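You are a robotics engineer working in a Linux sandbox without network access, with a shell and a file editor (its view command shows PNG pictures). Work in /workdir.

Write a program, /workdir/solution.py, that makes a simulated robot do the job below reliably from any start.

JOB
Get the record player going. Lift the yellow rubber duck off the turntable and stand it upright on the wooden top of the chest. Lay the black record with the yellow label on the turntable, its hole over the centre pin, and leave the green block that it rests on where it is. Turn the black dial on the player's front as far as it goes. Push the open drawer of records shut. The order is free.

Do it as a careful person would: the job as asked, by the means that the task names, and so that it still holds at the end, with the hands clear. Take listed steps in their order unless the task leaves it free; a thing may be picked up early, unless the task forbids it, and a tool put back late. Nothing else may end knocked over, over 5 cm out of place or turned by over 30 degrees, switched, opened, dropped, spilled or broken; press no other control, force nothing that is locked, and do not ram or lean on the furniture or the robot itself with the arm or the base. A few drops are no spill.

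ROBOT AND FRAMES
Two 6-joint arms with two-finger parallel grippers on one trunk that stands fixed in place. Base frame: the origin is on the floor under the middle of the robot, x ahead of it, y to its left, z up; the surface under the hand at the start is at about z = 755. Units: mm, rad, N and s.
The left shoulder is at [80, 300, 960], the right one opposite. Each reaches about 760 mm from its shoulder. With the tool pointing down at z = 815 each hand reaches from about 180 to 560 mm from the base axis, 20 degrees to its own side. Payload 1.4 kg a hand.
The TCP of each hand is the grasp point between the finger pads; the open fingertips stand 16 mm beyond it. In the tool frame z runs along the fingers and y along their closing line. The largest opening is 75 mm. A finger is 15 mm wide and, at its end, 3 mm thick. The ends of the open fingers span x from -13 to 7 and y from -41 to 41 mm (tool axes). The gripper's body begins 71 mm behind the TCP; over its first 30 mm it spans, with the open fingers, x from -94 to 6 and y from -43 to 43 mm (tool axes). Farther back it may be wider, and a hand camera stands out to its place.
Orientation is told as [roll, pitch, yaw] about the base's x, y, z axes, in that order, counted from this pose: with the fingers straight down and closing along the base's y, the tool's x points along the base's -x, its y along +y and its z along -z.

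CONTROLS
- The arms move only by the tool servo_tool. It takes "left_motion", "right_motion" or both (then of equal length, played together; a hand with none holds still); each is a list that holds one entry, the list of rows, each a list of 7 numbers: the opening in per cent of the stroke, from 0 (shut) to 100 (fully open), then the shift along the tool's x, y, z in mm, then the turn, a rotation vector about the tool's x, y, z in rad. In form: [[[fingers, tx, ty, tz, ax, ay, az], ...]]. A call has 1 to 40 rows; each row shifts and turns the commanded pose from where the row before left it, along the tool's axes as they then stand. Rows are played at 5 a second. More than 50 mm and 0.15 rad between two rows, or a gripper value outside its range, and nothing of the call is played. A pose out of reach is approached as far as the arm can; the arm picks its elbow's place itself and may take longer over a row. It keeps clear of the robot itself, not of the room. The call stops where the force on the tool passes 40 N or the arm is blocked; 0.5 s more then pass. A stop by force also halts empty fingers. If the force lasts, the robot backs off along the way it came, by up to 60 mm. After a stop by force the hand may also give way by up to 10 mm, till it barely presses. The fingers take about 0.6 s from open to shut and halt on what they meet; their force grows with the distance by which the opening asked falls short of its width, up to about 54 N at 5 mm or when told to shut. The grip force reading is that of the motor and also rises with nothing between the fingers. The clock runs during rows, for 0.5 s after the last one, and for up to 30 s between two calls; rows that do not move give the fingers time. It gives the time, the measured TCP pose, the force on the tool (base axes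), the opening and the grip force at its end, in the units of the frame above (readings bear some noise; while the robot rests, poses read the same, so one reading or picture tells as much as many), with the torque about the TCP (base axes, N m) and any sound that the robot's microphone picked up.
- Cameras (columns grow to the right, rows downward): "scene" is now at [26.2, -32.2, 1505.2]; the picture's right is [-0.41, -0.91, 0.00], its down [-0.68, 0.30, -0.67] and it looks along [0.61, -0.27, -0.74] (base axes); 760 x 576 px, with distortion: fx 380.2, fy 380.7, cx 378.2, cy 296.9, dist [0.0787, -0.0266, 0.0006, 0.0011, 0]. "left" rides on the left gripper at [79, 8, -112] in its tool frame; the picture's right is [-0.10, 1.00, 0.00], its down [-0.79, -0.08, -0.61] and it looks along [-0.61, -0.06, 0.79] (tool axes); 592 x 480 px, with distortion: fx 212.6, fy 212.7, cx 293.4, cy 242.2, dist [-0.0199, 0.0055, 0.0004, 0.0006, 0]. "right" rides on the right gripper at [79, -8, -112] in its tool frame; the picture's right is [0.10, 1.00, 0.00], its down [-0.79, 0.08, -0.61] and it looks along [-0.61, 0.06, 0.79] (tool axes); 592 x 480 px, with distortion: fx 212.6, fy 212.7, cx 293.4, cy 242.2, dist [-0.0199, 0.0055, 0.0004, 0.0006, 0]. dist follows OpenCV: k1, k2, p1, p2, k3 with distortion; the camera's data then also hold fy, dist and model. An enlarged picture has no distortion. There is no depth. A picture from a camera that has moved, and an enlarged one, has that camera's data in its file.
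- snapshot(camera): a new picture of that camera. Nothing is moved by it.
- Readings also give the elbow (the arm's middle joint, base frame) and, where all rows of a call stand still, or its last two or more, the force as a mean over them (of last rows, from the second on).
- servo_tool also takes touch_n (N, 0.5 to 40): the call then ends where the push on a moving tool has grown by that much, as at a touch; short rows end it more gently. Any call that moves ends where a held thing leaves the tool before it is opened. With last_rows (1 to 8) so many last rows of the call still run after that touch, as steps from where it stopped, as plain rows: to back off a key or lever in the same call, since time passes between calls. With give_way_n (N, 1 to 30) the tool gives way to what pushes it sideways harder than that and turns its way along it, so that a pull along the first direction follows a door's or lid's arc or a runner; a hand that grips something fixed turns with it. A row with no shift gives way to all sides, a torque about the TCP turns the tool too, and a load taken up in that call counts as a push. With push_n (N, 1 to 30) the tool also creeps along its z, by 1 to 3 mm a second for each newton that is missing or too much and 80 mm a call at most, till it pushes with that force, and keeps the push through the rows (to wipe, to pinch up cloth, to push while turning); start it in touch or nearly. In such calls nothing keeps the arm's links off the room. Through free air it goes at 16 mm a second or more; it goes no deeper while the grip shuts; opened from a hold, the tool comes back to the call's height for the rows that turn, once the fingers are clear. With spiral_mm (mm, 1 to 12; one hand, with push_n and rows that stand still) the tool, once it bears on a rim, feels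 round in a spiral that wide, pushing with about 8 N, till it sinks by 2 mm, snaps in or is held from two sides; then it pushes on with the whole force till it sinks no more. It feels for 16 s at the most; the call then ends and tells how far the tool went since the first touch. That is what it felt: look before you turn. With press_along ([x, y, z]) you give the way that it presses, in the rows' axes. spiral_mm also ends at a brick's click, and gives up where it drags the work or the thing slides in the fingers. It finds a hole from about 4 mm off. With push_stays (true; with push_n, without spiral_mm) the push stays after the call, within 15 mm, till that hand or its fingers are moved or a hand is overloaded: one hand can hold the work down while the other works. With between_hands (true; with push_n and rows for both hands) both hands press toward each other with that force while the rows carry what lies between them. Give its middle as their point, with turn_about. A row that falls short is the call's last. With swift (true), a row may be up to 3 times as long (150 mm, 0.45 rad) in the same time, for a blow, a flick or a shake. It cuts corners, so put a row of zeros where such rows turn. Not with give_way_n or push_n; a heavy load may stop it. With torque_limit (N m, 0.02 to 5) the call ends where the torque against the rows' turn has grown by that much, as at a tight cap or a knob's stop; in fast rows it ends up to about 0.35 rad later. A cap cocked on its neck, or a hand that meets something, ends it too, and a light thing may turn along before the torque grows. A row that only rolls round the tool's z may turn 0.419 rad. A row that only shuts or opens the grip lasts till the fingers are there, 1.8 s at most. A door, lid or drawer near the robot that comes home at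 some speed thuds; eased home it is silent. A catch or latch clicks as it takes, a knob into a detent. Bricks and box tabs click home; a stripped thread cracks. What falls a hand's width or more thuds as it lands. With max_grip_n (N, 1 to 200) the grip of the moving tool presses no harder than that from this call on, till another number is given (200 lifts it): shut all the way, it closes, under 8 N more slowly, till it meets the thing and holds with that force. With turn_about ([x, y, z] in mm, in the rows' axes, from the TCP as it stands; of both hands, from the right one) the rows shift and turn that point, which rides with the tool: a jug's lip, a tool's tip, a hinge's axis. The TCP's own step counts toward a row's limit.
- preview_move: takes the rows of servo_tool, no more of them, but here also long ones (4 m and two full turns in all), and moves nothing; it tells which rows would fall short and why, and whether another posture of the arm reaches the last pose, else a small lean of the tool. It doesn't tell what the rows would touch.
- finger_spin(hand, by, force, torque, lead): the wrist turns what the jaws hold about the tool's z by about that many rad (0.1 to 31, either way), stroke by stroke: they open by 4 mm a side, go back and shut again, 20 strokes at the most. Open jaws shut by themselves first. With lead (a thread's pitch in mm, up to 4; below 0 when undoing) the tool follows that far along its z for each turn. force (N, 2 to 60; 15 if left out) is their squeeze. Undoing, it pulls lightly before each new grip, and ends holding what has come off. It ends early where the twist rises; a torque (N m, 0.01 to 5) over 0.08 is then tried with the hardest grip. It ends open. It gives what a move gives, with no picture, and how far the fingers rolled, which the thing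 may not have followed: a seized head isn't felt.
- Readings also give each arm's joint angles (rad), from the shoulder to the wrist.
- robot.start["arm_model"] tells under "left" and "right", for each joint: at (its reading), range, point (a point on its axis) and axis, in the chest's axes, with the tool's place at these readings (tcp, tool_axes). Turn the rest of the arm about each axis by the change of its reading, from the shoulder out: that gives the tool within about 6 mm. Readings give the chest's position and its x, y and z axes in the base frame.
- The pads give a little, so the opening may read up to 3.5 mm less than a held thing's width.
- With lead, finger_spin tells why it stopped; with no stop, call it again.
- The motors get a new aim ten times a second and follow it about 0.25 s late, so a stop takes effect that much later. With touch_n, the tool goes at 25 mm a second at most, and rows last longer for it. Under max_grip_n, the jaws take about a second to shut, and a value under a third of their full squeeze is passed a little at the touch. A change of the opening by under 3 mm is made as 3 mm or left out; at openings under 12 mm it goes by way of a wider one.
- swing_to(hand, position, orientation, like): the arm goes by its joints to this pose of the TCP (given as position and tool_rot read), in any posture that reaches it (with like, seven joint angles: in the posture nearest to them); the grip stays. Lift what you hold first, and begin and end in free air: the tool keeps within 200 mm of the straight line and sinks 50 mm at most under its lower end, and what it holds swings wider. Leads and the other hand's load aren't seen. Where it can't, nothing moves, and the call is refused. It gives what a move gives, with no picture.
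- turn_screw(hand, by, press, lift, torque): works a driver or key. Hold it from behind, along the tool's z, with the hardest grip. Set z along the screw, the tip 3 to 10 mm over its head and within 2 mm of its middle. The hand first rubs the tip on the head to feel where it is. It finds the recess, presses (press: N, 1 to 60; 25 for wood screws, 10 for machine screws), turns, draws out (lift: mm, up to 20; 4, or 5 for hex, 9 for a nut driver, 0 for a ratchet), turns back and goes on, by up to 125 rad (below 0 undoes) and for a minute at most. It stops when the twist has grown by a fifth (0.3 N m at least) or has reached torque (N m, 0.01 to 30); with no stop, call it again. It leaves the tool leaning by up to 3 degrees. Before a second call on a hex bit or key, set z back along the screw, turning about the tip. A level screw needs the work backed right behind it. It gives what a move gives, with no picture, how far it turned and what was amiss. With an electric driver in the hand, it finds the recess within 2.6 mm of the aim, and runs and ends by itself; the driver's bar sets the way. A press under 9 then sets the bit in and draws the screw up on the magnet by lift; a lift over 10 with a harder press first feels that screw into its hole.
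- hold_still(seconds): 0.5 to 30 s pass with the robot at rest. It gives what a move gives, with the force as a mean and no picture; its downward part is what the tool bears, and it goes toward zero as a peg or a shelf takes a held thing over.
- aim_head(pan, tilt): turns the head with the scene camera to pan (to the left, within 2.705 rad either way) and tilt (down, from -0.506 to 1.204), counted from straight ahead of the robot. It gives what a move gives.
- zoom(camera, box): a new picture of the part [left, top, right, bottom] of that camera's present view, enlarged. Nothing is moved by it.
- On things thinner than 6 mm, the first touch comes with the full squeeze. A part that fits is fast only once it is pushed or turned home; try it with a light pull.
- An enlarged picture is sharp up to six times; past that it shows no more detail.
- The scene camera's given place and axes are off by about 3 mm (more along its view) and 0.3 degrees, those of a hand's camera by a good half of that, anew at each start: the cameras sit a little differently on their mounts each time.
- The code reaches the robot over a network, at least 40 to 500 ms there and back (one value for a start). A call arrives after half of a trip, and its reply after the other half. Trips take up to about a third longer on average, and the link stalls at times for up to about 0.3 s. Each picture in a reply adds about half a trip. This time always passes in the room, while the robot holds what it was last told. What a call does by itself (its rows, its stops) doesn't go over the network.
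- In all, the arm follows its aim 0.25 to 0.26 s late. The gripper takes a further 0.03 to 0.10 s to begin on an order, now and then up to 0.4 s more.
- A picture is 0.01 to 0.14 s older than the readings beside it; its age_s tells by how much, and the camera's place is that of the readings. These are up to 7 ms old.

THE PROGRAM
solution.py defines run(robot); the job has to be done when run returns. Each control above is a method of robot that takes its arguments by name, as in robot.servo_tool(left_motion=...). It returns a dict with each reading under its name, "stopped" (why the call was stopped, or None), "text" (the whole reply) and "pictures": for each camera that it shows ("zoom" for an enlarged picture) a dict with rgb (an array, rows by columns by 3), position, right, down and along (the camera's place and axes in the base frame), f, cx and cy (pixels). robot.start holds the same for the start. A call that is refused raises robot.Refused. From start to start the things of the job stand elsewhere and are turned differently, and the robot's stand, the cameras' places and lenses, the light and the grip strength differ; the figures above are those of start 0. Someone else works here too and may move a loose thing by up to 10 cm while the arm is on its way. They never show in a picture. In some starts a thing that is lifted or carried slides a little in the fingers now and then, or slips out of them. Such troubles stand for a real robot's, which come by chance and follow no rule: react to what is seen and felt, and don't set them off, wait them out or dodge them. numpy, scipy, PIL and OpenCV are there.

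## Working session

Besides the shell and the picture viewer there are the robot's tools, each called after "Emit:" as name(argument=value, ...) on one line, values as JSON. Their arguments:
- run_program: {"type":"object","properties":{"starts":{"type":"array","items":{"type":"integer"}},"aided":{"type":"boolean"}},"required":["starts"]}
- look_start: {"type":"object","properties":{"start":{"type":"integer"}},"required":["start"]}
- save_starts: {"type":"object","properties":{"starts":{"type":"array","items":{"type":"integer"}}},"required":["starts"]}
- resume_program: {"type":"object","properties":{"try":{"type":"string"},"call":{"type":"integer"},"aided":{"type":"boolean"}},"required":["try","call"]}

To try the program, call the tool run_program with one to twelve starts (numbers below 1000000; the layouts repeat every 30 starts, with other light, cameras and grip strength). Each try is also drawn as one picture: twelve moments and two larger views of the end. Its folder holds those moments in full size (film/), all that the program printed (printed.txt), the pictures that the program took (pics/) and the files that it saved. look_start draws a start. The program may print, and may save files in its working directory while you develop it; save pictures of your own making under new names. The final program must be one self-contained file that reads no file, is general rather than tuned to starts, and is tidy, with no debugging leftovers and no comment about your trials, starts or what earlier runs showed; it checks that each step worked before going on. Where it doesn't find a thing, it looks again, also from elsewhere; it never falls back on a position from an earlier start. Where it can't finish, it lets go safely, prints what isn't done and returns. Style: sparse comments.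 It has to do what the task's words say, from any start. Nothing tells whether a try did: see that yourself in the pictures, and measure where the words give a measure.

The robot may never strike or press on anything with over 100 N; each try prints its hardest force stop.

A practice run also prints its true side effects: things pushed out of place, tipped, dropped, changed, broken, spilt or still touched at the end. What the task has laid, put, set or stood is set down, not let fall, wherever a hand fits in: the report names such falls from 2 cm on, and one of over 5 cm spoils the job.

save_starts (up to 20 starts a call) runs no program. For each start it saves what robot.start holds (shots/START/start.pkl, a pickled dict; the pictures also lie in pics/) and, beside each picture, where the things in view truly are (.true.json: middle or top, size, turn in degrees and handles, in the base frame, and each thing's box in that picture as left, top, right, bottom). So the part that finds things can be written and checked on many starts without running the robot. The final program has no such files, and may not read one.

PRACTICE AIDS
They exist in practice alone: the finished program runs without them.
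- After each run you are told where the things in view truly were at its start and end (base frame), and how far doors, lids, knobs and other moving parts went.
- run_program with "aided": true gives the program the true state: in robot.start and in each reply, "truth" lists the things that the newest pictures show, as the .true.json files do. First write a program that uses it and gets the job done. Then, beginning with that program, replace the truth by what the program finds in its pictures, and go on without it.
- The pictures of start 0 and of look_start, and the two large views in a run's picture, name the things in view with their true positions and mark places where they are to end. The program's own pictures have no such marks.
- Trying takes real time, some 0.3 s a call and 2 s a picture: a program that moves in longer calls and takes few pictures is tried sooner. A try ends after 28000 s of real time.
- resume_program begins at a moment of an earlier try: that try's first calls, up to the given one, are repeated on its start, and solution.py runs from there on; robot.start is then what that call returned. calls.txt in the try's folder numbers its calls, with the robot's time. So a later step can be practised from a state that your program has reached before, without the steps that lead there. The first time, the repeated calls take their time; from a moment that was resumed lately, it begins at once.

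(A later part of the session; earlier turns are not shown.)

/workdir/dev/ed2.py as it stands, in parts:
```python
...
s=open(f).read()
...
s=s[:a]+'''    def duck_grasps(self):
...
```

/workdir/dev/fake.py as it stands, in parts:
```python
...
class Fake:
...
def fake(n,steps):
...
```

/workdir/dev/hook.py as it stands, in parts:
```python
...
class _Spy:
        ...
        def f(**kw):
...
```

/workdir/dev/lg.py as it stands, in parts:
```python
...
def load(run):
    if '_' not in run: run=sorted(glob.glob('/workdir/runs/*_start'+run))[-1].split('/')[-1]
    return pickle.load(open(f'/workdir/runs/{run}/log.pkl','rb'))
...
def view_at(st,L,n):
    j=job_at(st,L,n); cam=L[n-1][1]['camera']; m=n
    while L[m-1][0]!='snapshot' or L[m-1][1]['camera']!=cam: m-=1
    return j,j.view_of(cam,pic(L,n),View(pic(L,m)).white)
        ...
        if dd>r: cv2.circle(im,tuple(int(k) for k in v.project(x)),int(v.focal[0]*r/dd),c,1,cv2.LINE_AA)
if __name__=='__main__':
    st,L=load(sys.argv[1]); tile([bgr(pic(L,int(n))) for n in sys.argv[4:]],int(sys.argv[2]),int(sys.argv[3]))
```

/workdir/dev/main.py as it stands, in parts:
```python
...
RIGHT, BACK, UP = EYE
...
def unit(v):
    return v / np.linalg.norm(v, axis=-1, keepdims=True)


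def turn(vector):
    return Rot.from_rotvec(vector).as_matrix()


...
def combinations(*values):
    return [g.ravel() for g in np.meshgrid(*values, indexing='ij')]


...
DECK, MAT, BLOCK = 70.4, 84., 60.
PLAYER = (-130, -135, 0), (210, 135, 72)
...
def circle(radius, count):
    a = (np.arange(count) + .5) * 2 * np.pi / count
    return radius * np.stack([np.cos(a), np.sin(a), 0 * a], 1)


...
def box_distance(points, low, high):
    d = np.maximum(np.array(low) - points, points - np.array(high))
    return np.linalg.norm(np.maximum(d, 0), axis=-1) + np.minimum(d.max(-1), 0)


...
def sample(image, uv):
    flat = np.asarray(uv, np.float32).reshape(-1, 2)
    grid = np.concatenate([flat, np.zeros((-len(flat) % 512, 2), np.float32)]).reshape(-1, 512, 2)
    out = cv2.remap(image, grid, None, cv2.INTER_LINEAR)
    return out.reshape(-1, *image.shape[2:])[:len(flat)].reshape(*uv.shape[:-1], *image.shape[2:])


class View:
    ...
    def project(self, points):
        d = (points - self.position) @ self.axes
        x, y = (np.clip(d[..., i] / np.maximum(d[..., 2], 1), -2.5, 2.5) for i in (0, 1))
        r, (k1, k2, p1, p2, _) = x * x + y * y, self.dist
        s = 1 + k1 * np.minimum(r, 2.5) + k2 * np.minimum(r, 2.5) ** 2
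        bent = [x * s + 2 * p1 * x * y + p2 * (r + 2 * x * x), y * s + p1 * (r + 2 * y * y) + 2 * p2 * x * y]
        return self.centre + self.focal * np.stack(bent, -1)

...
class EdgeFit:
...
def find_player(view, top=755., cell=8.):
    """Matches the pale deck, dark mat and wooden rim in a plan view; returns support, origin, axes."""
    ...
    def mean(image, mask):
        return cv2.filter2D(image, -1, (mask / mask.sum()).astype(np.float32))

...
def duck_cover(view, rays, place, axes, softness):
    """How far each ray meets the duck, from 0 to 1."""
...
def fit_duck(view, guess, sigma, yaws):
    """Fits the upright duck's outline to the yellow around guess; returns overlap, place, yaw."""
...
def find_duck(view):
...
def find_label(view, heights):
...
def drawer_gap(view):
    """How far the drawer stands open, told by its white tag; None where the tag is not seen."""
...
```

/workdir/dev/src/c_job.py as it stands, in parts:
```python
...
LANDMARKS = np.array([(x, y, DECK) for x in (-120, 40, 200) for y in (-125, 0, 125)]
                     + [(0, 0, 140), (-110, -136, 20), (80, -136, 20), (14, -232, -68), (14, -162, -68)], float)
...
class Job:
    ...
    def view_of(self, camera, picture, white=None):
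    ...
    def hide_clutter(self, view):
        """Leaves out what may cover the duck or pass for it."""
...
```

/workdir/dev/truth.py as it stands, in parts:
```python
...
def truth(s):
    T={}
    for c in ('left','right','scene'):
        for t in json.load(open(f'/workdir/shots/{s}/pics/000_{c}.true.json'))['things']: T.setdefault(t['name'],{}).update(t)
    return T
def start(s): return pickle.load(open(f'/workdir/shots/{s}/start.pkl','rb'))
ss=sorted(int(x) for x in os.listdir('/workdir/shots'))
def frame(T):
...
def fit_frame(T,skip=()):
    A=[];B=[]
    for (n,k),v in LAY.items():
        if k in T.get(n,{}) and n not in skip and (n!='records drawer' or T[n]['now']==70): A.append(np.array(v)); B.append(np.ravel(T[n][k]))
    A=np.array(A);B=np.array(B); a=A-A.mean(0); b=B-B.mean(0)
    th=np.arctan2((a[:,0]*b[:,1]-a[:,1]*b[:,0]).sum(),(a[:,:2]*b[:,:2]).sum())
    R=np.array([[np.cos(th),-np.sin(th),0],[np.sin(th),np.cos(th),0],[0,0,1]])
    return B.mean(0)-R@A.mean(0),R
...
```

Emit:
save_starts(starts=[1021,1022,1023,1024,1025,1026,1027,1028,1029,1030,1031,1032,1033,1034,1035,1036,1037,1038,1040,1041])

```text
shots/1021: start.pkl, pics/000_scene.true.json, pics/000_right.true.json, pics/000_left.true.json
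shots/1022: start.pkl, pics/000_scene.true.json, pics/000_right.true.json, pics/000_left.true.json
shots/1023: start.pkl, pics/000_scene.true.json, pics/000_right.true.json, pics/000_left.true.json
shots/1024: start.pkl, pics/000_scene.true.json, pics/000_right.true.json, pics/000_left.true.json
shots/1025: start.pkl, pics/000_scene.true.json, pics/000_right.true.json, pics/000_left.true.json
shots/1026: start.pkl, pics/000_scene.true.json, pics/000_right.true.json, pics/000_left.true.json
shots/1027: start.pkl, pics/000_scene.true.json, pics/000_right.true.json, pics/000_left.true.json
shots/1028: start.pkl, pics/000_scene.true.json, pics/000_right.true.json, pics/000_left.true.json
shots/1029: start.pkl, pics/000_scene.true.json, pics/000_right.true.json, pics/000_left.true.json
shots/1030: start.pkl, pics/000_scene.true.json, pics/000_right.true.json, pics/000_left.true.json
shots/1031: start.pkl, pics/000_scene.true.json, pics/000_right.true.json, pics/000_left.true.json
shots/1032: start.pkl, pics/000_scene.true.json, pics/000_right.true.json, pics/000_left.true.json
shots/1033: start.pkl, pics/000_scene.true.json, pics/000_right.true.json, pics/000_left.true.json
shots/1034: start.pkl, pics/000_scene.true.json, pics/000_right.true.json, pics/000_left.true.json
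shots/1035: start.pkl, pics/000_scene.true.json, pics/000_right.true.json, pics/000_left.true.json
shots/1036: start.pkl, pics/000_scene.true.json, pics/000_right.true.json, pics/000_left.true.json
shots/1037: start.pkl, pics/000_scene.true.json, pics/000_right.true.json, pics/000_left.true.json
shots/1038: start.pkl, pics/000_scene.true.json, pics/000_right.true.json, pics/000_left.true.json
shots/1040: start.pkl, pics/000_scene.true.json, pics/000_right.true.json, pics/000_left.true.json
shots/1041: start.pkl, pics/000_scene.true.json, pics/000_right.true.json, pics/000_left.true.json
```

Emit:
save_starts(starts=[1042,1043,1044,1045,1046,1047,1048,1049,1050,1051,1052,1053,1054,1055,1056,1057,1058,1059,1060,1061])

```text
shots/1042: start.pkl, pics/000_scene.true.json, pics/000_right.true.json, pics/000_left.true.json
shots/1043: start.pkl, pics/000_scene.true.json, pics/000_right.true.json, pics/000_left.true.json
shots/1044: start.pkl, pics/000_scene.true.json, pics/000_right.true.json, pics/000_left.true.json
shots/1045: start.pkl, pics/000_scene.true.json, pics/000_right.true.json, pics/000_left.true.json
shots/1046: start.pkl, pics/000_scene.true.json, pics/000_right.true.json, pics/000_left.true.json
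start 1047: the simulator could not run this start; take another
shots/1048: start.pkl, pics/000_scene.true.json, pics/000_right.true.json, pics/000_left.true.json
shots/1049: start.pkl, pics/000_scene.true.json, pics/000_right.true.json, pics/000_left.true.json
shots/1050: start.pkl, pics/000_scene.true.json, pics/000_right.true.json, pics/000_left.true.json
shots/1051: start.pkl, pics/000_scene.true.json, pics/000_right.true.json, pics/000_left.true.json
shots/1052: start.pkl, pics/000_scene.true.json, pics/000_right.true.json, pics/000_left.true.json
shots/1053: start.pkl, pics/000_scene.true.json, pics/000_right.true.json, pics/000_left.true.json
shots/1054: start.pkl, pics/000_scene.true.json, pics/000_right.true.json, pics/000_left.true.json
shots/1055: start.pkl, pics/000_scene.true.json, pics/000_right.true.json, pics/000_left.true.json
shots/1056: start.pkl, pics/000_scene.true.json, pics/000_right.true.json, pics/000_left.true.json
shots/1057: start.pkl, pics/000_scene.true.json, pics/000_right.true.json, pics/000_left.true.json
shots/1058: start.pkl, pics/000_scene.true.json, pics/000_right.true.json, pics/000_left.true.json
shots/1059: start.pkl, pics/000_scene.true.json, pics/000_right.true.json, pics/000_left.true.json
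shots/1060: start.pkl, pics/000_scene.true.json, pics/000_right.true.json, pics/000_left.true.json
shots/1061: start.pkl, pics/000_scene.true.json, pics/000_right.true.json, pics/000_left.true.json
```

Emit:
save_starts(starts=[1062,1063,1064,1065,1066,1067,1068,1070,1071,1072,1073,1074,1075,1076,1077,1078,1079,1080,1081,1082])

```text
shots/1062: start.pkl, pics/000_scene.true.json, pics/000_right.true.json, pics/000_left.true.json
shots/1063: start.pkl, pics/000_scene.true.json, pics/000_right.true.json, pics/000_left.true.json
shots/1064: start.pkl, pics/000_scene.true.json, pics/000_right.true.json, pics/000_left.true.json
shots/1065: start.pkl, pics/000_scene.true.json, pics/000_right.true.json, pics/000_left.true.json
shots/1066: start.pkl, pics/000_scene.true.json, pics/000_right.true.json, pics/000_left.true.json
shots/1067: start.pkl, pics/000_scene.true.json, pics/000_right.true.json, pics/000_left.true.json
shots/1068: start.pkl, pics/000_scene.true.json, pics/000_right.true.json, pics/000_left.true.json
shots/1070: start.pkl, pics/000_scene.true.json, pics/000_right.true.json, pics/000_left.true.json
shots/1071: start.pkl, pics/000_scene.true.json, pics/000_right.true.json, pics/000_left.true.json
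shots/1072: start.pkl, pics/000_scene.true.json, pics/000_right.true.json, pics/000_left.true.json
shots/1073: start.pkl, pics/000_scene.true.json, pics/000_right.true.json, pics/000_left.true.json
shots/1074: start.pkl, pics/000_scene.true.json, pics/000_right.true.json, pics/000_left.true.json
shots/1075: start.pkl, pics/000_scene.true.json, pics/000_right.true.json, pics/000_left.true.json
shots/1076: start.pkl, pics/000_scene.true.json, pics/000_right.true.json, pics/000_left.true.json
shots/1077: start.pkl, pics/000_scene.true.json, pics/000_right.true.json, pics/000_left.true.json
shots/1078: start.pkl, pics/000_scene.true.json, pics/000_right.true.json, pics/000_left.true.json
shots/1079: start.pkl, pics/000_scene.true.json, pics/000_right.true.json, pics/000_left.true.json
shots/1080: start.pkl, pics/000_scene.true.json, pics/000_right.true.json, pics/000_left.true.json
shots/1081: start.pkl, pics/000_scene.true.json, pics/000_right.true.json, pics/000_left.true.json
shots/1082: start.pkl, pics/000_scene.true.json, pics/000_right.true.json, pics/000_left.true.json
```

```bash
cd /workdir/dev; sed -i "s/^ss=sorted(int(x) for x in os.listdir('\/workdir\/shots'))/allss=sorted(int(x) for x in os.listdir('\/workdir\/shots')); ss=[s for s in allss if s<30]/" truth.py; cat > q20.py <<'E'
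from fake import *
for n in allss[int(sys.argv[1])::2]:
    T=truth(n); o,Rp=fit_frame(T); r=Fake(n); j=Job(r); P=r.start['pictures']['scene']
    sup,org,ax=find_player(j.view_of('scene',P))
    for a in (j.arm,j.spare): a.origin,a.frame=org,ax
    v=j.view_of('scene',P); duck=(np.array(T['rubber duck']['centre'])-o)@Rp-[0,0,37.5]
    deck=np.median(sample(v.yellow,v.project(LANDMARKS[:9]*[.9,.9,1]))); dk=np.percentile(sample(v.yellow,v.project(duck+circle(15,16)+35*UP)),60)
    vis=sample(v.free,v.project(duck+circle(35,16)+35*UP)).mean(); lv=sample(v.free,v.project([340,-60,61]+circle(44,16))).mean()
    lab=np.percentile(sample(v.yellow,v.project([340,-60,61]+circle(36,16))),70)
    l=find_label(v,(BLOCK+1,MAT+1,1)); g=drawer_gap(v); j.record=np.array([340,-60,61.]); f=find_duck(j.hide_clutter(v))
    print(n,'sup %.0f err %.0f'%(sup,np.linalg.norm(org-o)),'deck %.2f duck %.2f vis %.1f ov %.2f e %.0f'%(deck,dk,vis,f[0],np.linalg.norm(f[1]-duck) if f[0] else -1),'lab %.2f vis %.1f sh %.2f'%(lab,lv,l[0]),'gap',g and round(g))
E
python q20.py 0 > /tmp/a0 & python q20.py 1 > /tmp/a1; wait; cat /tmp/a0 /tmp/a1 > /tmp/all; wc -l /tmp/all; echo sup; sort -k3 -n /tmp/all | head -4; echo deck; sort -k7 -nr /tmp/all | head -6; echo duck; sort -k9 -n /tmp/all | awk '$11>0.9' | head -5; echo ov;  sort -k13 -n /tmp/all | awk '$11>0.9' | head -8; echo lab; awk '$19>0.9' /tmp/all | sort -k21 -n | head -4
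```

```text
108 /tmp/all
sup
4 sup 191 err 7 deck 0.03 duck 0.59 vis 0.8 ov 0.92 e 1 lab 0.00 vis 0.0 sh 0.39 gap None
1028 sup 200 err 7 deck 0.07 duck 0.06 vis 0.0 ov 0.00 e -1 lab 0.01 vis 0.4 sh 0.00 gap 69
1024 sup 201 err 6 deck 0.02 duck 0.58 vis 0.7 ov 0.92 e 3 lab 0.02 vis 0.2 sh 0.26 gap 68
1081 sup 207 err 13 deck 0.10 duck 0.47 vis 0.7 ov 0.94 e 5 lab 0.00 vis 0.1 sh 0.00 gap 69
deck
1072 sup 261 err 7 deck 0.16 duck 0.58 vis 1.0 ov 0.88 e 6 lab 0.39 vis 0.6 sh 0.56 gap 71
1000 sup 312 err 5 deck 0.16 duck 0.78 vis 1.0 ov 0.90 e 2 lab 0.53 vis 1.0 sh 0.95 gap 70
22 sup 309 err 3 deck 0.15 duck 0.31 vis 1.0 ov 0.57 e 1 lab 0.48 vis 0.6 sh 0.52 gap 70
12 sup 238 err 9 deck 0.15 duck 0.55 vis 1.0 ov 0.88 e 3 lab 0.56 vis 0.5 sh 0.47 gap 72
1070 sup 312 err 7 deck 0.15 duck 0.61 vis 1.0 ov 0.88 e 1 lab 0.36 vis 0.5 sh 0.30 gap 70
1048 sup 288 err 8 deck 0.15 duck 0.52 vis 1.0 ov 0.75 e 3 lab 0.58 vis 0.8 sh 0.75 gap 70
duck
22 sup 309 err 3 deck 0.15 duck 0.31 vis 1.0 ov 0.57 e 1 lab 0.48 vis 0.6 sh 0.52 gap 70
1008 sup 237 err 12 deck 0.09 duck 0.40 vis 1.0 ov 0.91 e 4 lab 0.29 vis 0.0 sh 0.45 gap 68
3 sup 317 err 4 deck 0.10 duck 0.44 vis 1.0 ov 0.90 e 2 lab 0.40 vis 1.0 sh 0.93 gap 70
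1060 sup 314 err 2 deck 0.09 duck 0.45 vis 1.0 ov 0.90 e 2 lab 0.37 vis 1.0 sh 0.91 gap 70
1021 sup 239 err 9 deck 0.12 duck 0.47 vis 1.0 ov 0.88 e 2 lab 0.00 vis 0.0 sh 0.36 gap 70
ov
22 sup 309 err 3 deck 0.15 duck 0.31 vis 1.0 ov 0.57 e 1 lab 0.48 vis 0.6 sh 0.52 gap 70
1048 sup 288 err 8 deck 0.15 duck 0.52 vis 1.0 ov 0.75 e 3 lab 0.58 vis 0.8 sh 0.75 gap 70
1073 sup 305 err 5 deck 0.12 duck 0.52 vis 1.0 ov 0.75 e 1 lab 0.33 vis 0.8 sh 0.65 gap 70
1011 sup 268 err 11 deck 0.10 duck 0.72 vis 1.0 ov 0.85 e 3 lab 0.62 vis 0.0 sh 0.25 gap 71
1041 sup 255 err 12 deck 0.09 duck 0.54 vis 1.0 ov 0.85 e 4 lab 0.52 vis 0.0 sh 0.24 gap 72
21 sup 245 err 13 deck 0.07 duck 0.80 vis 1.0 ov 0.85 e 4 lab 0.36 vis 0.0 sh 0.24 gap 73
15 sup 260 err 10 deck 0.13 duck 0.56 vis 1.0 ov 0.86 e 1 lab 0.00 vis 0.0 sh 0.39 gap 70
1002 sup 283 err 6 deck 0.10 duck 0.61 vis 1.0 ov 0.87 e 1 lab 0.47 vis 0.5 sh 0.45 gap 70
lab
1026 sup 297 err 12 deck 0.10 duck 0.57 vis 1.0 ov 0.90 e 1 lab 0.41 vis 1.0 sh 0.83 gap 70
1051 sup 295 err 6 deck 0.09 duck 0.70 vis 1.0 ov 0.91 e 2 lab 0.48 vis 1.0 sh 0.90 gap 70
1060 sup 314 err 2 deck 0.09 duck 0.45 vis 1.0 ov 0.90 e 2 lab 0.37 vis 1.0 sh 0.91 gap 70
1061 sup 297 err 3 deck 0.06 duck 0.75 vis 1.0 ov 0.90 e 1 lab 0.61 vis 1.0 sh 0.93 gap 70
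```

```bash
cd /workdir/dev; cat > q21.py <<'E'
from lg import *
from truth import truth,fit_frame,allss
import os, fake
D=[]
def add(name,v,place,yaw):
    ov,place,yaw=fit_duck(v,place,[3,3,1],[yaw])
    middle=place+35*UP; sight=unit(middle-v.position); across=unit(np.cross(sight,UP)); a,b=combinations(*[np.linspace(-75,75,56)]*2)
    points=middle+np.outer(a,across)+np.outer(b,np.cross(sight,across)); uv=v.project(points)
    free=sample(v.free,uv)>.99
    if place[2]<DECK/2: free&=box_distance(points[:,None]-np.outer(np.arange(20,200,8),sight),*PLAYER).min(1)>5
    D.append(dict(name=name,ov=ov,free=free,model=duck_cover(v,unit(points-v.position),place,turn(yaw*UP),1.),**{k:sample(getattr(v,k),uv) for k in('yellow','chroma','grey','rgb')}))
k=int(sys.argv[1])
for r in sorted(glob.glob('/workdir/runs/01[2-4]_*')+glob.glob('/workdir/runs/02*_*'))[k::2]:
    st,L=load(r.split('/')[-1]); seen=set()
    for n,l in enumerate(L,1):
        kind=l[0] in('snapshot','zoom') and ('sight' if 'sight_duck' in l[3] else 'zoom' if l[0]=='zoom' and ('spot_duck' in l[3]) else 'wide' if l[0]=='snapshot' and l[1]['camera']=='scene' and 'survey' in l[3] else None)
        if not kind: continue
        S=next((m[4] for m in L[n:n+8] if m[4]['duck'] is not None and m[0]=='servo_tool'),None)
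        if S is None: continue
        key=(kind,S['duck'][2]>40,n if kind=='sight' and sum(s[0]=='sight' for s in seen)<2 else 0)
        if key in seen: continue
        seen.add(key); j,v=view_at(st,L,n); j.record=S['record']; j.block=None
        add('%s %d %s'%(r.split('/')[-1],n,kind),j.hide_clutter(v),S['duck'],S['duck_yaw'])
for n in allss[k::2]:
    T=truth(n); o,Rp=fit_frame(T); r=fake.Fake(n); j=Job(r); P=r.start['pictures']['scene']
    for a in (j.arm,j.spare): a.origin,a.frame=o,Rp
    v=j.view_of('scene',P); j.record=np.array([340,-60,61.])
    add('shot %d wide'%n,j.hide_clutter(v),(np.array(T['rubber duck']['centre'])-o)@Rp-[0,0,37.5],np.radians(T['rubber duck']['yaw'])-np.arctan2(Rp[1,0],Rp[0,0]))
pickle.dump(D,open('/tmp/duck%d.pkl'%k,'wb'))
E
time (python q21.py 0 & python q21.py 1; wait); cat > q22.py <<'E'
from lg import *
D=[x for k in(0,1) for x in pickle.load(open('/tmp/duck%d.pkl'%k,'rb')) if (x['model']*x['free']).sum()>250]
def base(x,pale):
    yellow,chroma,light,free=x['yellow'],x['chroma'],x['grey'],x['free']
    ground, level = np.percentile(yellow * free, [45, 92])
    pure, strong = (yellow - ground) / (level - ground), chroma / np.percentile(chroma * free, 92)
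    target = np.clip(4 * np.minimum(pure - 0.52, strong - 0.38) + 0.5, 0, 1)
    glare = light >= np.percentile(light[target > 0.5], 60)
    body = np.pad((target > 0.5).reshape(56, 56), 12)
    body |= binary_closing(body, np.ones((3, 3)), 8) & np.pad(glare.reshape(56, 56), 12)
    if pale==1: body |= np.pad((glare & (yellow > 0.3 * level)).reshape(56, 56), 12)
    if pale==2: body |= np.pad((glare & (yellow > max(0.3 * level,1.4*np.percentile(yellow[target<.1],85)))).reshape(56, 56), 12)
    filled = binary_fill_holes(body)[12:-12, 12:-12].ravel()
    return np.where(filled & (target < 0.5), 1, target)
def iou(x,t): f=x['free']; return np.minimum(t,x['model'])[f].sum()/np.maximum(t,x['model'])[f].sum()
def ev(name,f):
    o=np.array([iou(x,f(x)) for x in D]); print(name,len(o),(np.percentile(o,[0,.5,1,2,5,20,50])*100).round(1)); return o
def show(f,o,n=20):
    ims=[]
    for i in np.argsort(o)[:n]:
        x=D[i]; im=np.clip((x['rgb'][:,::-1]/x['rgb'].max())**.8*255,0,255).reshape(56,56,3).astype(np.uint8)
        m=(np.stack([~x['free']*.7,f(x),x['model']],1)*255).reshape(56,56,3).astype(np.uint8)
        im=cv2.resize(np.hstack([im,m]),None,fx=2.8,fy=2.8); cv2.putText(im,'%s %.2f'%(x['name'],o[i]),(2,12),0,.45,(255,255,255),1); ims.append(im)
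    cv2.imwrite('t.jpg',np.vstack([np.hstack(ims[i:i+5]) for i in range(0,n,5)]))
if __name__=='__main__':
    for p in (1,0,2): o=ev(p,lambda x:base(x,p))
    print(np.percentile([(x['model']*x['free']).sum() for x in D if 'sight' in x['name']],[0,2,5,50]))
    show(lambda x:base(x,2),o)
E
python q22.py
```

```text
1 370 [50.9 58.2 66.  77.5 85.5 88.1 90. ]
0 370 [72.3 81.1 82.2 84.  86.  88.3 90.2]
2 370 [71.2 80.  82.  83.9 86.  88.3 90.1]
[322.8 440.7 470.4 511. ]
real	0m20.377s
user	0m38.235s
sys	0m1.501s
```

View /workdir/dev/t.jpg

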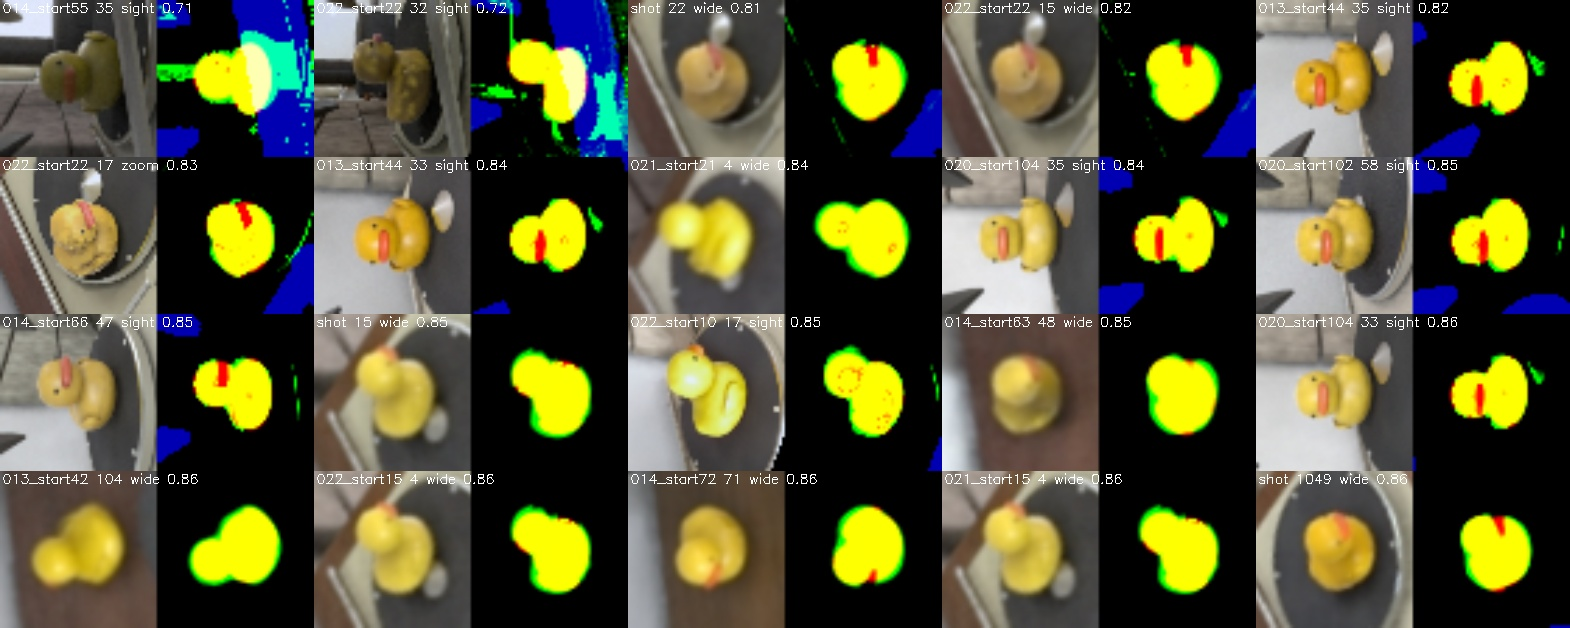

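```bash
cd /workdir/dev; cat > q23.py <<'E'
from q22 import *
def f(x,pc=92,a=.52,b=.38):
    yellow,chroma,light,free=x['yellow'],x['chroma'],x['grey'],x['free']
    ground, level = np.percentile(yellow * free, [45, pc])
    pure, strong = (yellow - ground) / (level - ground), chroma / np.percentile(chroma * free, pc)
    target = np.clip(4 * np.minimum(pure - a, strong - b) + 0.5, 0, 1)
    glare = light >= np.percentile(light[target > 0.5], 60)
    body = np.pad((target > 0.5).reshape(56, 56), 12)
    body |= binary_closing(body, np.ones((3, 3)), 8) & np.pad(glare.reshape(56, 56), 12)
    filled = binary_fill_holes(body)[12:-12, 12:-12].ravel()
    return np.where(filled & (target < 0.5), 1, target)
for pc in (92,95):
    for a,b in((.52,.38),(.5,.34),(.56,.36),(.6,.33)): ev((pc,a,b),lambda x:f(x,pc,a,b))
print(sorted((round(float(np.percentile(x['yellow']*x['free'],95)),2),round(float(np.percentile(x['chroma']*x['free'],95))),x['name']) for x in D)[:8])
E
python q23.py
```

```text
(92, 0.52, 0.38) 370 [72.3 81.1 82.2 84.  86.  88.3 90.2]
(92, 0.5, 0.34) 370 [60.9 77.3 80.6 82.9 84.2 86.8 88.9]
(92, 0.56, 0.36) 370 [79.7 81.9 82.8 83.5 85.4 88.3 90. ]
(92, 0.6, 0.33) 370 [80.5 81.5 82.6 83.5 85.1 88.  90. ]
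(95, 0.52, 0.38) 370 [82.5 83.  83.3 84.9 86.8 89.  90.8]
(95, 0.5, 0.34) 370 [81.8 82.6 82.9 84.1 85.5 87.8 89.7]
(95, 0.56, 0.36) 370 [81.6 82.4 83.  84.2 86.3 89.  90.7]
(95, 0.6, 0.33) 370 [81.1 81.5 82.5 83.3 85.7 88.6 90.5]
[(0.35, 56, 'shot 22 wide'), (0.36, 59, '022_start22 15 wide'), (0.38, 27, '014_start55 35 sight'), (0.38, 30, '022_start22 32 sight'), (0.39, 75, 'shot 1008 wide'), (0.39, 80, '012_start31 90 wide'), (0.4, 91, '012_start31 4 wide'), (0.41, 83, '013_start36 60 wide')]
```

```bash
cd /workdir/dev; cat mk.sh; wc -l src/*; cat src/a_arm.py
```

```text
#!/bin/bash
cd /workdir/dev; cat src/a_arm.py src/b_see.py src/c_job.py > main.py; cat main.py "$@" > ../solution.py
  342 src/a_arm.py
  410 src/b_see.py
  815 src/c_job.py
 1567 total
"""Gets the record player going: duck off, record on, drawer shut, dial turned.

Work is planned in the player's frame: origin on the chest top under the centre
pin, x to the right seen from the front, y towards the wall, z up (mm).
"""
from collections import Counter
from contextlib import contextmanager, suppress

import cv2
import numpy as np
from scipy.ndimage import binary_closing, binary_fill_holes, gaussian_filter1d
from scipy.optimize import least_squares
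from scipy.spatial.transform import Rotation as Rot

rad = np.radians
EYE = np.eye(3)
RIGHT, BACK, UP = EYE


class Hitch(Exception):
    """A step did not go as planned."""


class Snag(Hitch):
    """The arm was held up where it now stands."""


def unit(v):
    return v / np.linalg.norm(v, axis=-1, keepdims=True)


def turn(vector):
    return Rot.from_rotvec(vector).as_matrix()


def tilted(normal):
    """The shortest turn that takes UP to normal."""
    return turn(np.cross(UP, normal) / np.sinc(np.arccos(np.clip(normal[2], -1, 1)) / np.pi))


def bearing(v):
    return np.arctan2(v[..., 1], v[..., 0])


def angle_between(a, b):
    return Rot.from_matrix(np.swapaxes(a, -1, -2) @ b).magnitude()


def blend(p, axes, goal, goal_axes, parts):
    swing = Rot.from_matrix(goal_axes @ axes.T).as_rotvec()
    return p + np.outer(parts, goal - p), turn(np.outer(parts, swing)) @ axes


def variances(*sigmas):
    return np.diag(np.square(sigmas, dtype=float))


def combinations(*values):
    return [g.ravel() for g in np.meshgrid(*values, indexing='ij')]


def sweep_of(first, last, step):
    return rad(np.arange(first, last + step / 2, step))


def tool_axes(heading, pitch, roll):
    """Fingers along heading, pitched down; at roll 0 the camera hangs underneath."""
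    heading, pitch, roll = np.broadcast_arrays(heading, pitch, roll)
    z = np.stack([np.cos(heading) * np.cos(pitch), np.sin(heading) * np.cos(pitch), -np.sin(pitch)], -1)
    level = np.stack([-np.sin(heading), np.cos(heading), 0 * heading], -1)
    x = np.cos(roll)[..., None] * np.cross(level, z) + np.sin(roll)[..., None] * level
    return np.stack([x, np.cross(z, x), z], -1)


# ---------------------------------------------------------------- arms

SIDE = {'left': 1., 'right': -1.}
LOW = np.array([-2.583, -1.536, 0.035, -1.536, 0.035, -2.059])
HIGH = np.array([3.019, 2.059, 3.054, 1.536, 3.107, 2.059])
FRICTION = np.array([0.005, 0.011, 0.008, 0.006, 0.008, 0.006])
DOUBT = np.r_[.012, .012, .012, .07, .035, .07, np.repeat([.004, .006, .006], 3), 14, 14, 9, 2.5, 2.5, 2.5]
PASSING = np.repeat([0, 0, 1, 1, 0, 0, 1], 3)
UPPER, FORE, BEND = 264., np.hypot(245, 60), np.arctan2(60, 245)
WRIST, HAND, OFFSET, STROKE = 74., 166.3, 44., 75.
CAMERA = np.array([79., -8., -112.])


def forward(side, q):
    """TCP, tool axes and the points along the arm, in the base frame."""
    a = -side * q[..., 0]
    out = np.stack([np.cos(a), np.sin(a), 0 * a], -1)

    def dipped(t):
        return np.cos(t)[..., None] * out - np.sin(t)[..., None] * UP

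    fore = q[..., 1] + q[..., 2] - np.pi / 2
    pitch = fore + q[..., 3]
    shoulder = np.array([60, 300 * side, 960]) + 20 * out
    elbow = shoulder + UPPER * dipped(q[..., 1] - np.pi / 2)
    hump = elbow + 60 * dipped(fore - np.pi / 2)
    knuckle = hump + 245 * dipped(fore)
    wrist = knuckle + WRIST * dipped(pitch)
    yaw, roll = side * (q[..., 4:5] - np.pi / 2), -side * q[..., 5:6]
    under = dipped(pitch + np.pi / 2)
    z = np.cos(yaw) * dipped(pitch) + np.sin(yaw) * np.cross(UP, out)
    x = np.cos(roll) * under + np.sin(roll) * np.cross(z, under)
    axes = np.stack([x, np.cross(z, x), z], -1)
    return wrist + HAND * z + OFFSET * x, axes, (shoulder, elbow, hump, knuckle, wrist, under)


def inverse(side, p, axes):
    """Joint angles for a pose, and the reach that is left over."""
    x, z = axes[..., 0], axes[..., 2]
    wrist = p - HAND * z - OFFSET * x - [60, 300 * side, 960]
    a = bearing(wrist)
    out = np.stack([np.cos(a), np.sin(a), 0 * a], -1)
    yaw = np.arcsin(np.clip((z * np.cross(UP, out)).sum(-1), -1, 1))
    pitch = np.arctan2(-z[..., 2], (z * out).sum(-1))
    ahead = (wrist * out).sum(-1) - 20 - WRIST * np.cos(pitch)
    above = wrist[..., 2] + WRIST * np.sin(pitch)
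    span = np.hypot(ahead, above)
    bend = np.arccos(np.clip((span ** 2 - UPPER ** 2 - FORE ** 2) / (2 * UPPER * FORE), -1, 1))
    lean = np.arctan2(ahead, above) - np.arctan2(FORE * np.sin(bend), UPPER + FORE * np.cos(bend))
    under = -np.sin(pitch)[..., None] * out - np.cos(pitch)[..., None] * UP
    roll = np.arctan2((x * np.cross(z, under)).sum(-1), (x * under).sum(-1))
    q = [-side * a, lean, bend + BEND, pitch - lean - bend - BEND + np.pi / 2, np.pi / 2 + side * yaw, -side * roll]
    return np.stack(q, -1), UPPER + FORE - span


def joint_margin(q):
    return np.minimum(q - LOW, HIGH - q).min(-1)


def allowed(q):
    """Keeps the joints in range and the elbow on its side of full stretch."""
    return np.clip(q, LOW + 0.004 + [0, 0, BEND, 0, 0, 0], HIGH - 0.004)


def gripper_balls(side, width):
    """Rows of x, y, z, radius in tool axes, and 1 for what is meant to touch things."""
    balls = [(-OFFSET, 0, z, 30, 0) for z in (-105, -125, -145, -166)]
    balls += [(-86, 0, -105, 14, 0), (79, 8 * side, -121, 17, 0)]
    balls += [(x, 8 * side, -131, 8, 0) for x in (5, 30, 55)]
    for s in (1, -1):
        for z, back, thick in ((12, -7, 3), (-8, -22, 5), (-28, -43, 9), (-45, -63, 17), (-62, -88, 25)):
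            balls += [(x, s * (width + thick) / 2, z, thick / 2, z > -30) for x in np.linspace(back, 5, 2 - back // 30)]
        balls += [(x, s * 37, z, 6, 0) for x in (-89, -59, -29, 1) for z in (-76, -87)]
    return np.array(balls, float)


class Arm:
    """Takes and gives true poses in the player's frame.

    error is a Kalman estimate of what the readings miss: lasting joint offsets, passing ones
    that change with the posture, a lasting turn and shift of the whole arm, and a passing shift.
    """

    def __init__(self, robot, name):
        self.robot, self.name, self.side = robot, name, SIDE[name]
        self.reply = robot.start
        self.origin, self.frame = np.zeros(3), EYE
        self.error, self.doubt = np.zeros(len(DOUBT)), np.diag(DOUBT ** 2)
        self.aim = self.q
        self.opening = STROKE
        self.load = None
        self.heard = ''

    @property
    def q(self):
        return np.array(self.reply[self.name + '_joint angles'])[[0, 1, 3, 4, 5, 6]]

    @property
    def width(self):
        return self.reply[self.name + '_width']

    @property
    def squeeze(self):
        return self.reply[self.name + '_grasp_force']

    @property
    def force(self):
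        return np.array(self.reply[self.name + '_contact_force']) @ self.frame

    @property
    def shoulder(self):
        return (np.array([60, 300 * self.side, 960]) - self.origin) @ self.frame

    def pose(self, q=None, error=None):
        e = self.error if error is None else error
        p, axes, _ = forward(self.side, (self.q if q is None else q) + e[:6] + e[6:12])
        frame = self.frame @ turn(e[12:15])
        return (p - self.origin) @ frame + e[15:18] + e[18:], frame.T @ axes

    def solve(self, p, axes):
        e = self.error
        frame = self.frame @ turn(e[12:15])
        q, slack = inverse(self.side, self.origin + (p - e[15:18] - e[18:]) @ frame.T, frame @ axes)
        return q - e[:6] - e[6:12], slack

    def sensitivity(self, q):
        """How each error turns and shifts the hand's camera."""
        p, axes = self.pose(q)
        columns = []
        for step in 1e-4 * np.eye(len(DOUBT)):
            moved, turned = self.pose(q, self.error + step)
            swing = Rot.from_matrix(turned @ np.swapaxes(axes, -1, -2)).as_rotvec()
            columns.append(np.concatenate([swing, moved - p + (turned - axes) @ CAMERA], -1))
        return 1e4 * np.stack(columns, -1)

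    def spread(self, q):
        effect = self.sensitivity(q)
        return effect @ self.doubt @ np.swapaxes(effect, -1, -2) + variances(.002, .002, .002, .7, .7, .7)

    def learn(self, correction, information):
        """Takes in a turn and shift of the hand's camera that was fitted with spread as its prior."""
        spread = self.spread(self.q)
        gain = self.doubt @ self.sensitivity(self.q).T @ np.linalg.inv(spread)
        self.error = self.error + gain @ correction
        self.doubt = self.doubt - gain @ (spread - np.linalg.inv(information + np.linalg.inv(spread))) @ gain.T

    def fade(self, travel):
        keep = np.exp(-travel * PASSING / 1.2)
        self.error = self.error * keep
        self.doubt = self.doubt * np.outer(keep, keep) + np.diag((1 - keep ** 2) * DOUBT ** 2)

    def balls(self, q, opening=None, load=None, whole=False):
        """Centres, radii and touch flags of balls that cover the arm and its load."""
        p, axes = self.pose(q)
        shoulder, elbow, hump, knuckle, wrist, under = forward(self.side, q)[2]
        hand = gripper_balls(self.side, max(self.opening, self.width) if opening is None else opening)
        load = self.load if load is None else load
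        if load is not None:
            hand = np.vstack([hand, np.c_[load, np.ones(len(load))]])
        links = [(wrist - 38 * under, 36), (wrist - 62 * under, 42), ((wrist + knuckle) / 2, 38)]
        links += [(knuckle + (hump - knuckle) * t, 40) for t in (0, .2, .4, .6)]
        if whole:
            links += [(elbow + (shoulder - elbow) * t, 55) for t in np.linspace(0, 1, 7)]
            links += [(hump, 58), (hump + (knuckle - hump) * .2, 52)]
        centres = p[..., None, :] + hand[:, :3] @ np.swapaxes(axes, -1, -2)
        joints = (np.stack([c for c, _ in links], -2) - self.origin) @ self.frame + self.error[15:18]
        return (np.concatenate([centres, joints], -2), np.r_[hand[:, 3], [r for _, r in links]],
                np.r_[hand[:, 4], np.zeros(len(links))] > 0)

    def send(self, aims, openings=None, **options):
        """Plays rows through the given joint aims; returns why they were stopped, if they were."""
        p, axes, _ = forward(self.side, np.array([self.aim, *aims]))
        openings = [self.opening] * len(aims) if openings is None else openings
        rows = [np.r_[100 * w / STROKE, a.T @ d, Rot.from_matrix(a.T @ b).as_rotvec()].tolist()
                for w, d, a, b in zip(openings, np.diff(p, axis=0), axes, axes[1:])]
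        before = self.q
        try:
            self.reply = self.robot.servo_tool(**{self.name + '_motion': [rows]}, **options)
        except self.robot.Refused as refusal:
            raise Hitch(f'a move was refused: {refusal}')
        self.fade(np.linalg.norm(self.q - before))
        self.heard += str(self.reply.get('heard', ''))
        stopped = self.reply['stopped']
        self.aim = self.q if stopped else aims[-1]
        if stopped and 'left the tool' in stopped and self.load is not None:
            raise Hitch('the hand has lost its load')
        if not stopped and 'out of reach' in self.reply['text']:
            stopped = 'short of its pose'
            self.anchor()
        return stopped

    def anchor(self):
        """Rows are relative, so a command that has gone astray is set to the pose that is read."""
        self.aim = self.q
        position, orientation, like = ([float(v) for v in self.reply[f'{self.name}_{key}']]
                                       for key in ('position', 'tool_rot', 'joint angles'))
        with suppress(self.robot.Refused):
            self.reply = self.robot.swing_to(hand=self.name, position=position, orientation=orientation, like=like)

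    def grip(self, opening, rows=1, **options):
        self.opening = opening
        for count in (rows, rows, 1):
            openings = np.linspace(np.clip(self.width, 0, STROKE), opening, count + 1)[1:]
            if not self.send([self.aim] * count, openings, **options):
                break

    def between(self, start, goal, step):
        p, axes, _ = forward(self.side, np.linspace(start, goal, 9))
        length = 8 * np.linalg.norm(np.diff(p, axis=0), axis=1).max()
        sweep = 8 * angle_between(axes[:-1], axes[1:]).max()
        count = int(max(length, 300 * sweep, 250 * np.abs(goal - start).max()) / step) + 1
        return list(np.linspace(start, goal, count + 1)[1:])

    def follow(self, path, step=30., may_stop=False, **options):
        """Goes through joint waypoints, leading each joint by its friction."""
        last, aims = self.q, [self.aim]
        lead = np.clip(self.aim - last, -FRICTION, FRICTION)
        for goal in path:
            for q in self.between(last, goal, step):
                lead = np.clip(lead + 2 * (q - last), -FRICTION, FRICTION)
                aims += self.between(aims[-1], allowed(q + lead), 42)
                last = q
        for i in range(1, len(aims), 40):
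            stopped = self.send(aims[i:i + 40], **options)
            if stopped and not may_stop:
                raise Snag(f'the {self.name} arm was {stopped}')
            if stopped:
                return stopped

    def settle(self, p, axes, within):
        """Leads the joints that friction has left short, but never so far that the hand would press hard."""
        for _ in range(4):
            now, now_axes = self.pose()
            if np.linalg.norm(now - p) + 60 * angle_between(now_axes, axes) < within:
                break
            goal = allowed(self.solve(p, axes)[0])
            way, lead = np.sign(goal - self.q), self.aim - self.q
            needed = np.clip(way * lead, 0.6 * FRICTION, 2.5 * FRICTION)
            aim = np.where(np.abs(goal - self.q) > 0.0015, goal + way * needed, self.aim)
            stopped = self.send(self.between(self.aim, allowed(aim), 10))
            if stopped:
                raise Snag(f'the {self.name} arm was {stopped}')
        if np.linalg.norm(self.pose()[0] - p) > within + 7:
            self.anchor()
            raise Snag(f'the {self.name} hand did not get to its place')

    def trace(self, p, axes, step, **options):
        path, slack = self.solve(p, axes)
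        if slack[-1] < -15 or joint_margin(path[-1]) < -0.08:
            raise Hitch('a pose is out of reach')
        path = allowed(path)
        if np.abs(np.diff(np.vstack([self.q, path]), axis=0)).max() > 0.6:
            path = path[-1:]
        return self.follow(path, step * 1.2, **options)

    def line(self, goal, goal_axes=None, step=15., within=None, **options):
        p, axes = self.pose()
        goal_axes = axes if goal_axes is None else goal_axes
        count = int(max(np.linalg.norm(goal - p), 300 * angle_between(axes, goal_axes)) / step) + 1
        stopped = self.trace(*blend(p, axes, goal, goal_axes, np.linspace(0, 1, count + 1)[1:]), step, **options)
        if within and not stopped:
            self.settle(goal, goal_axes, within)
        return stopped

    def urge(self, shift, step=4.):
        """Shifts the command, not the hand: in touch, this presses harder."""
        p, axes = self.pose(self.aim)
        return self.send(self.between(self.aim, allowed(self.solve(p + shift, axes)[0]), step))
```

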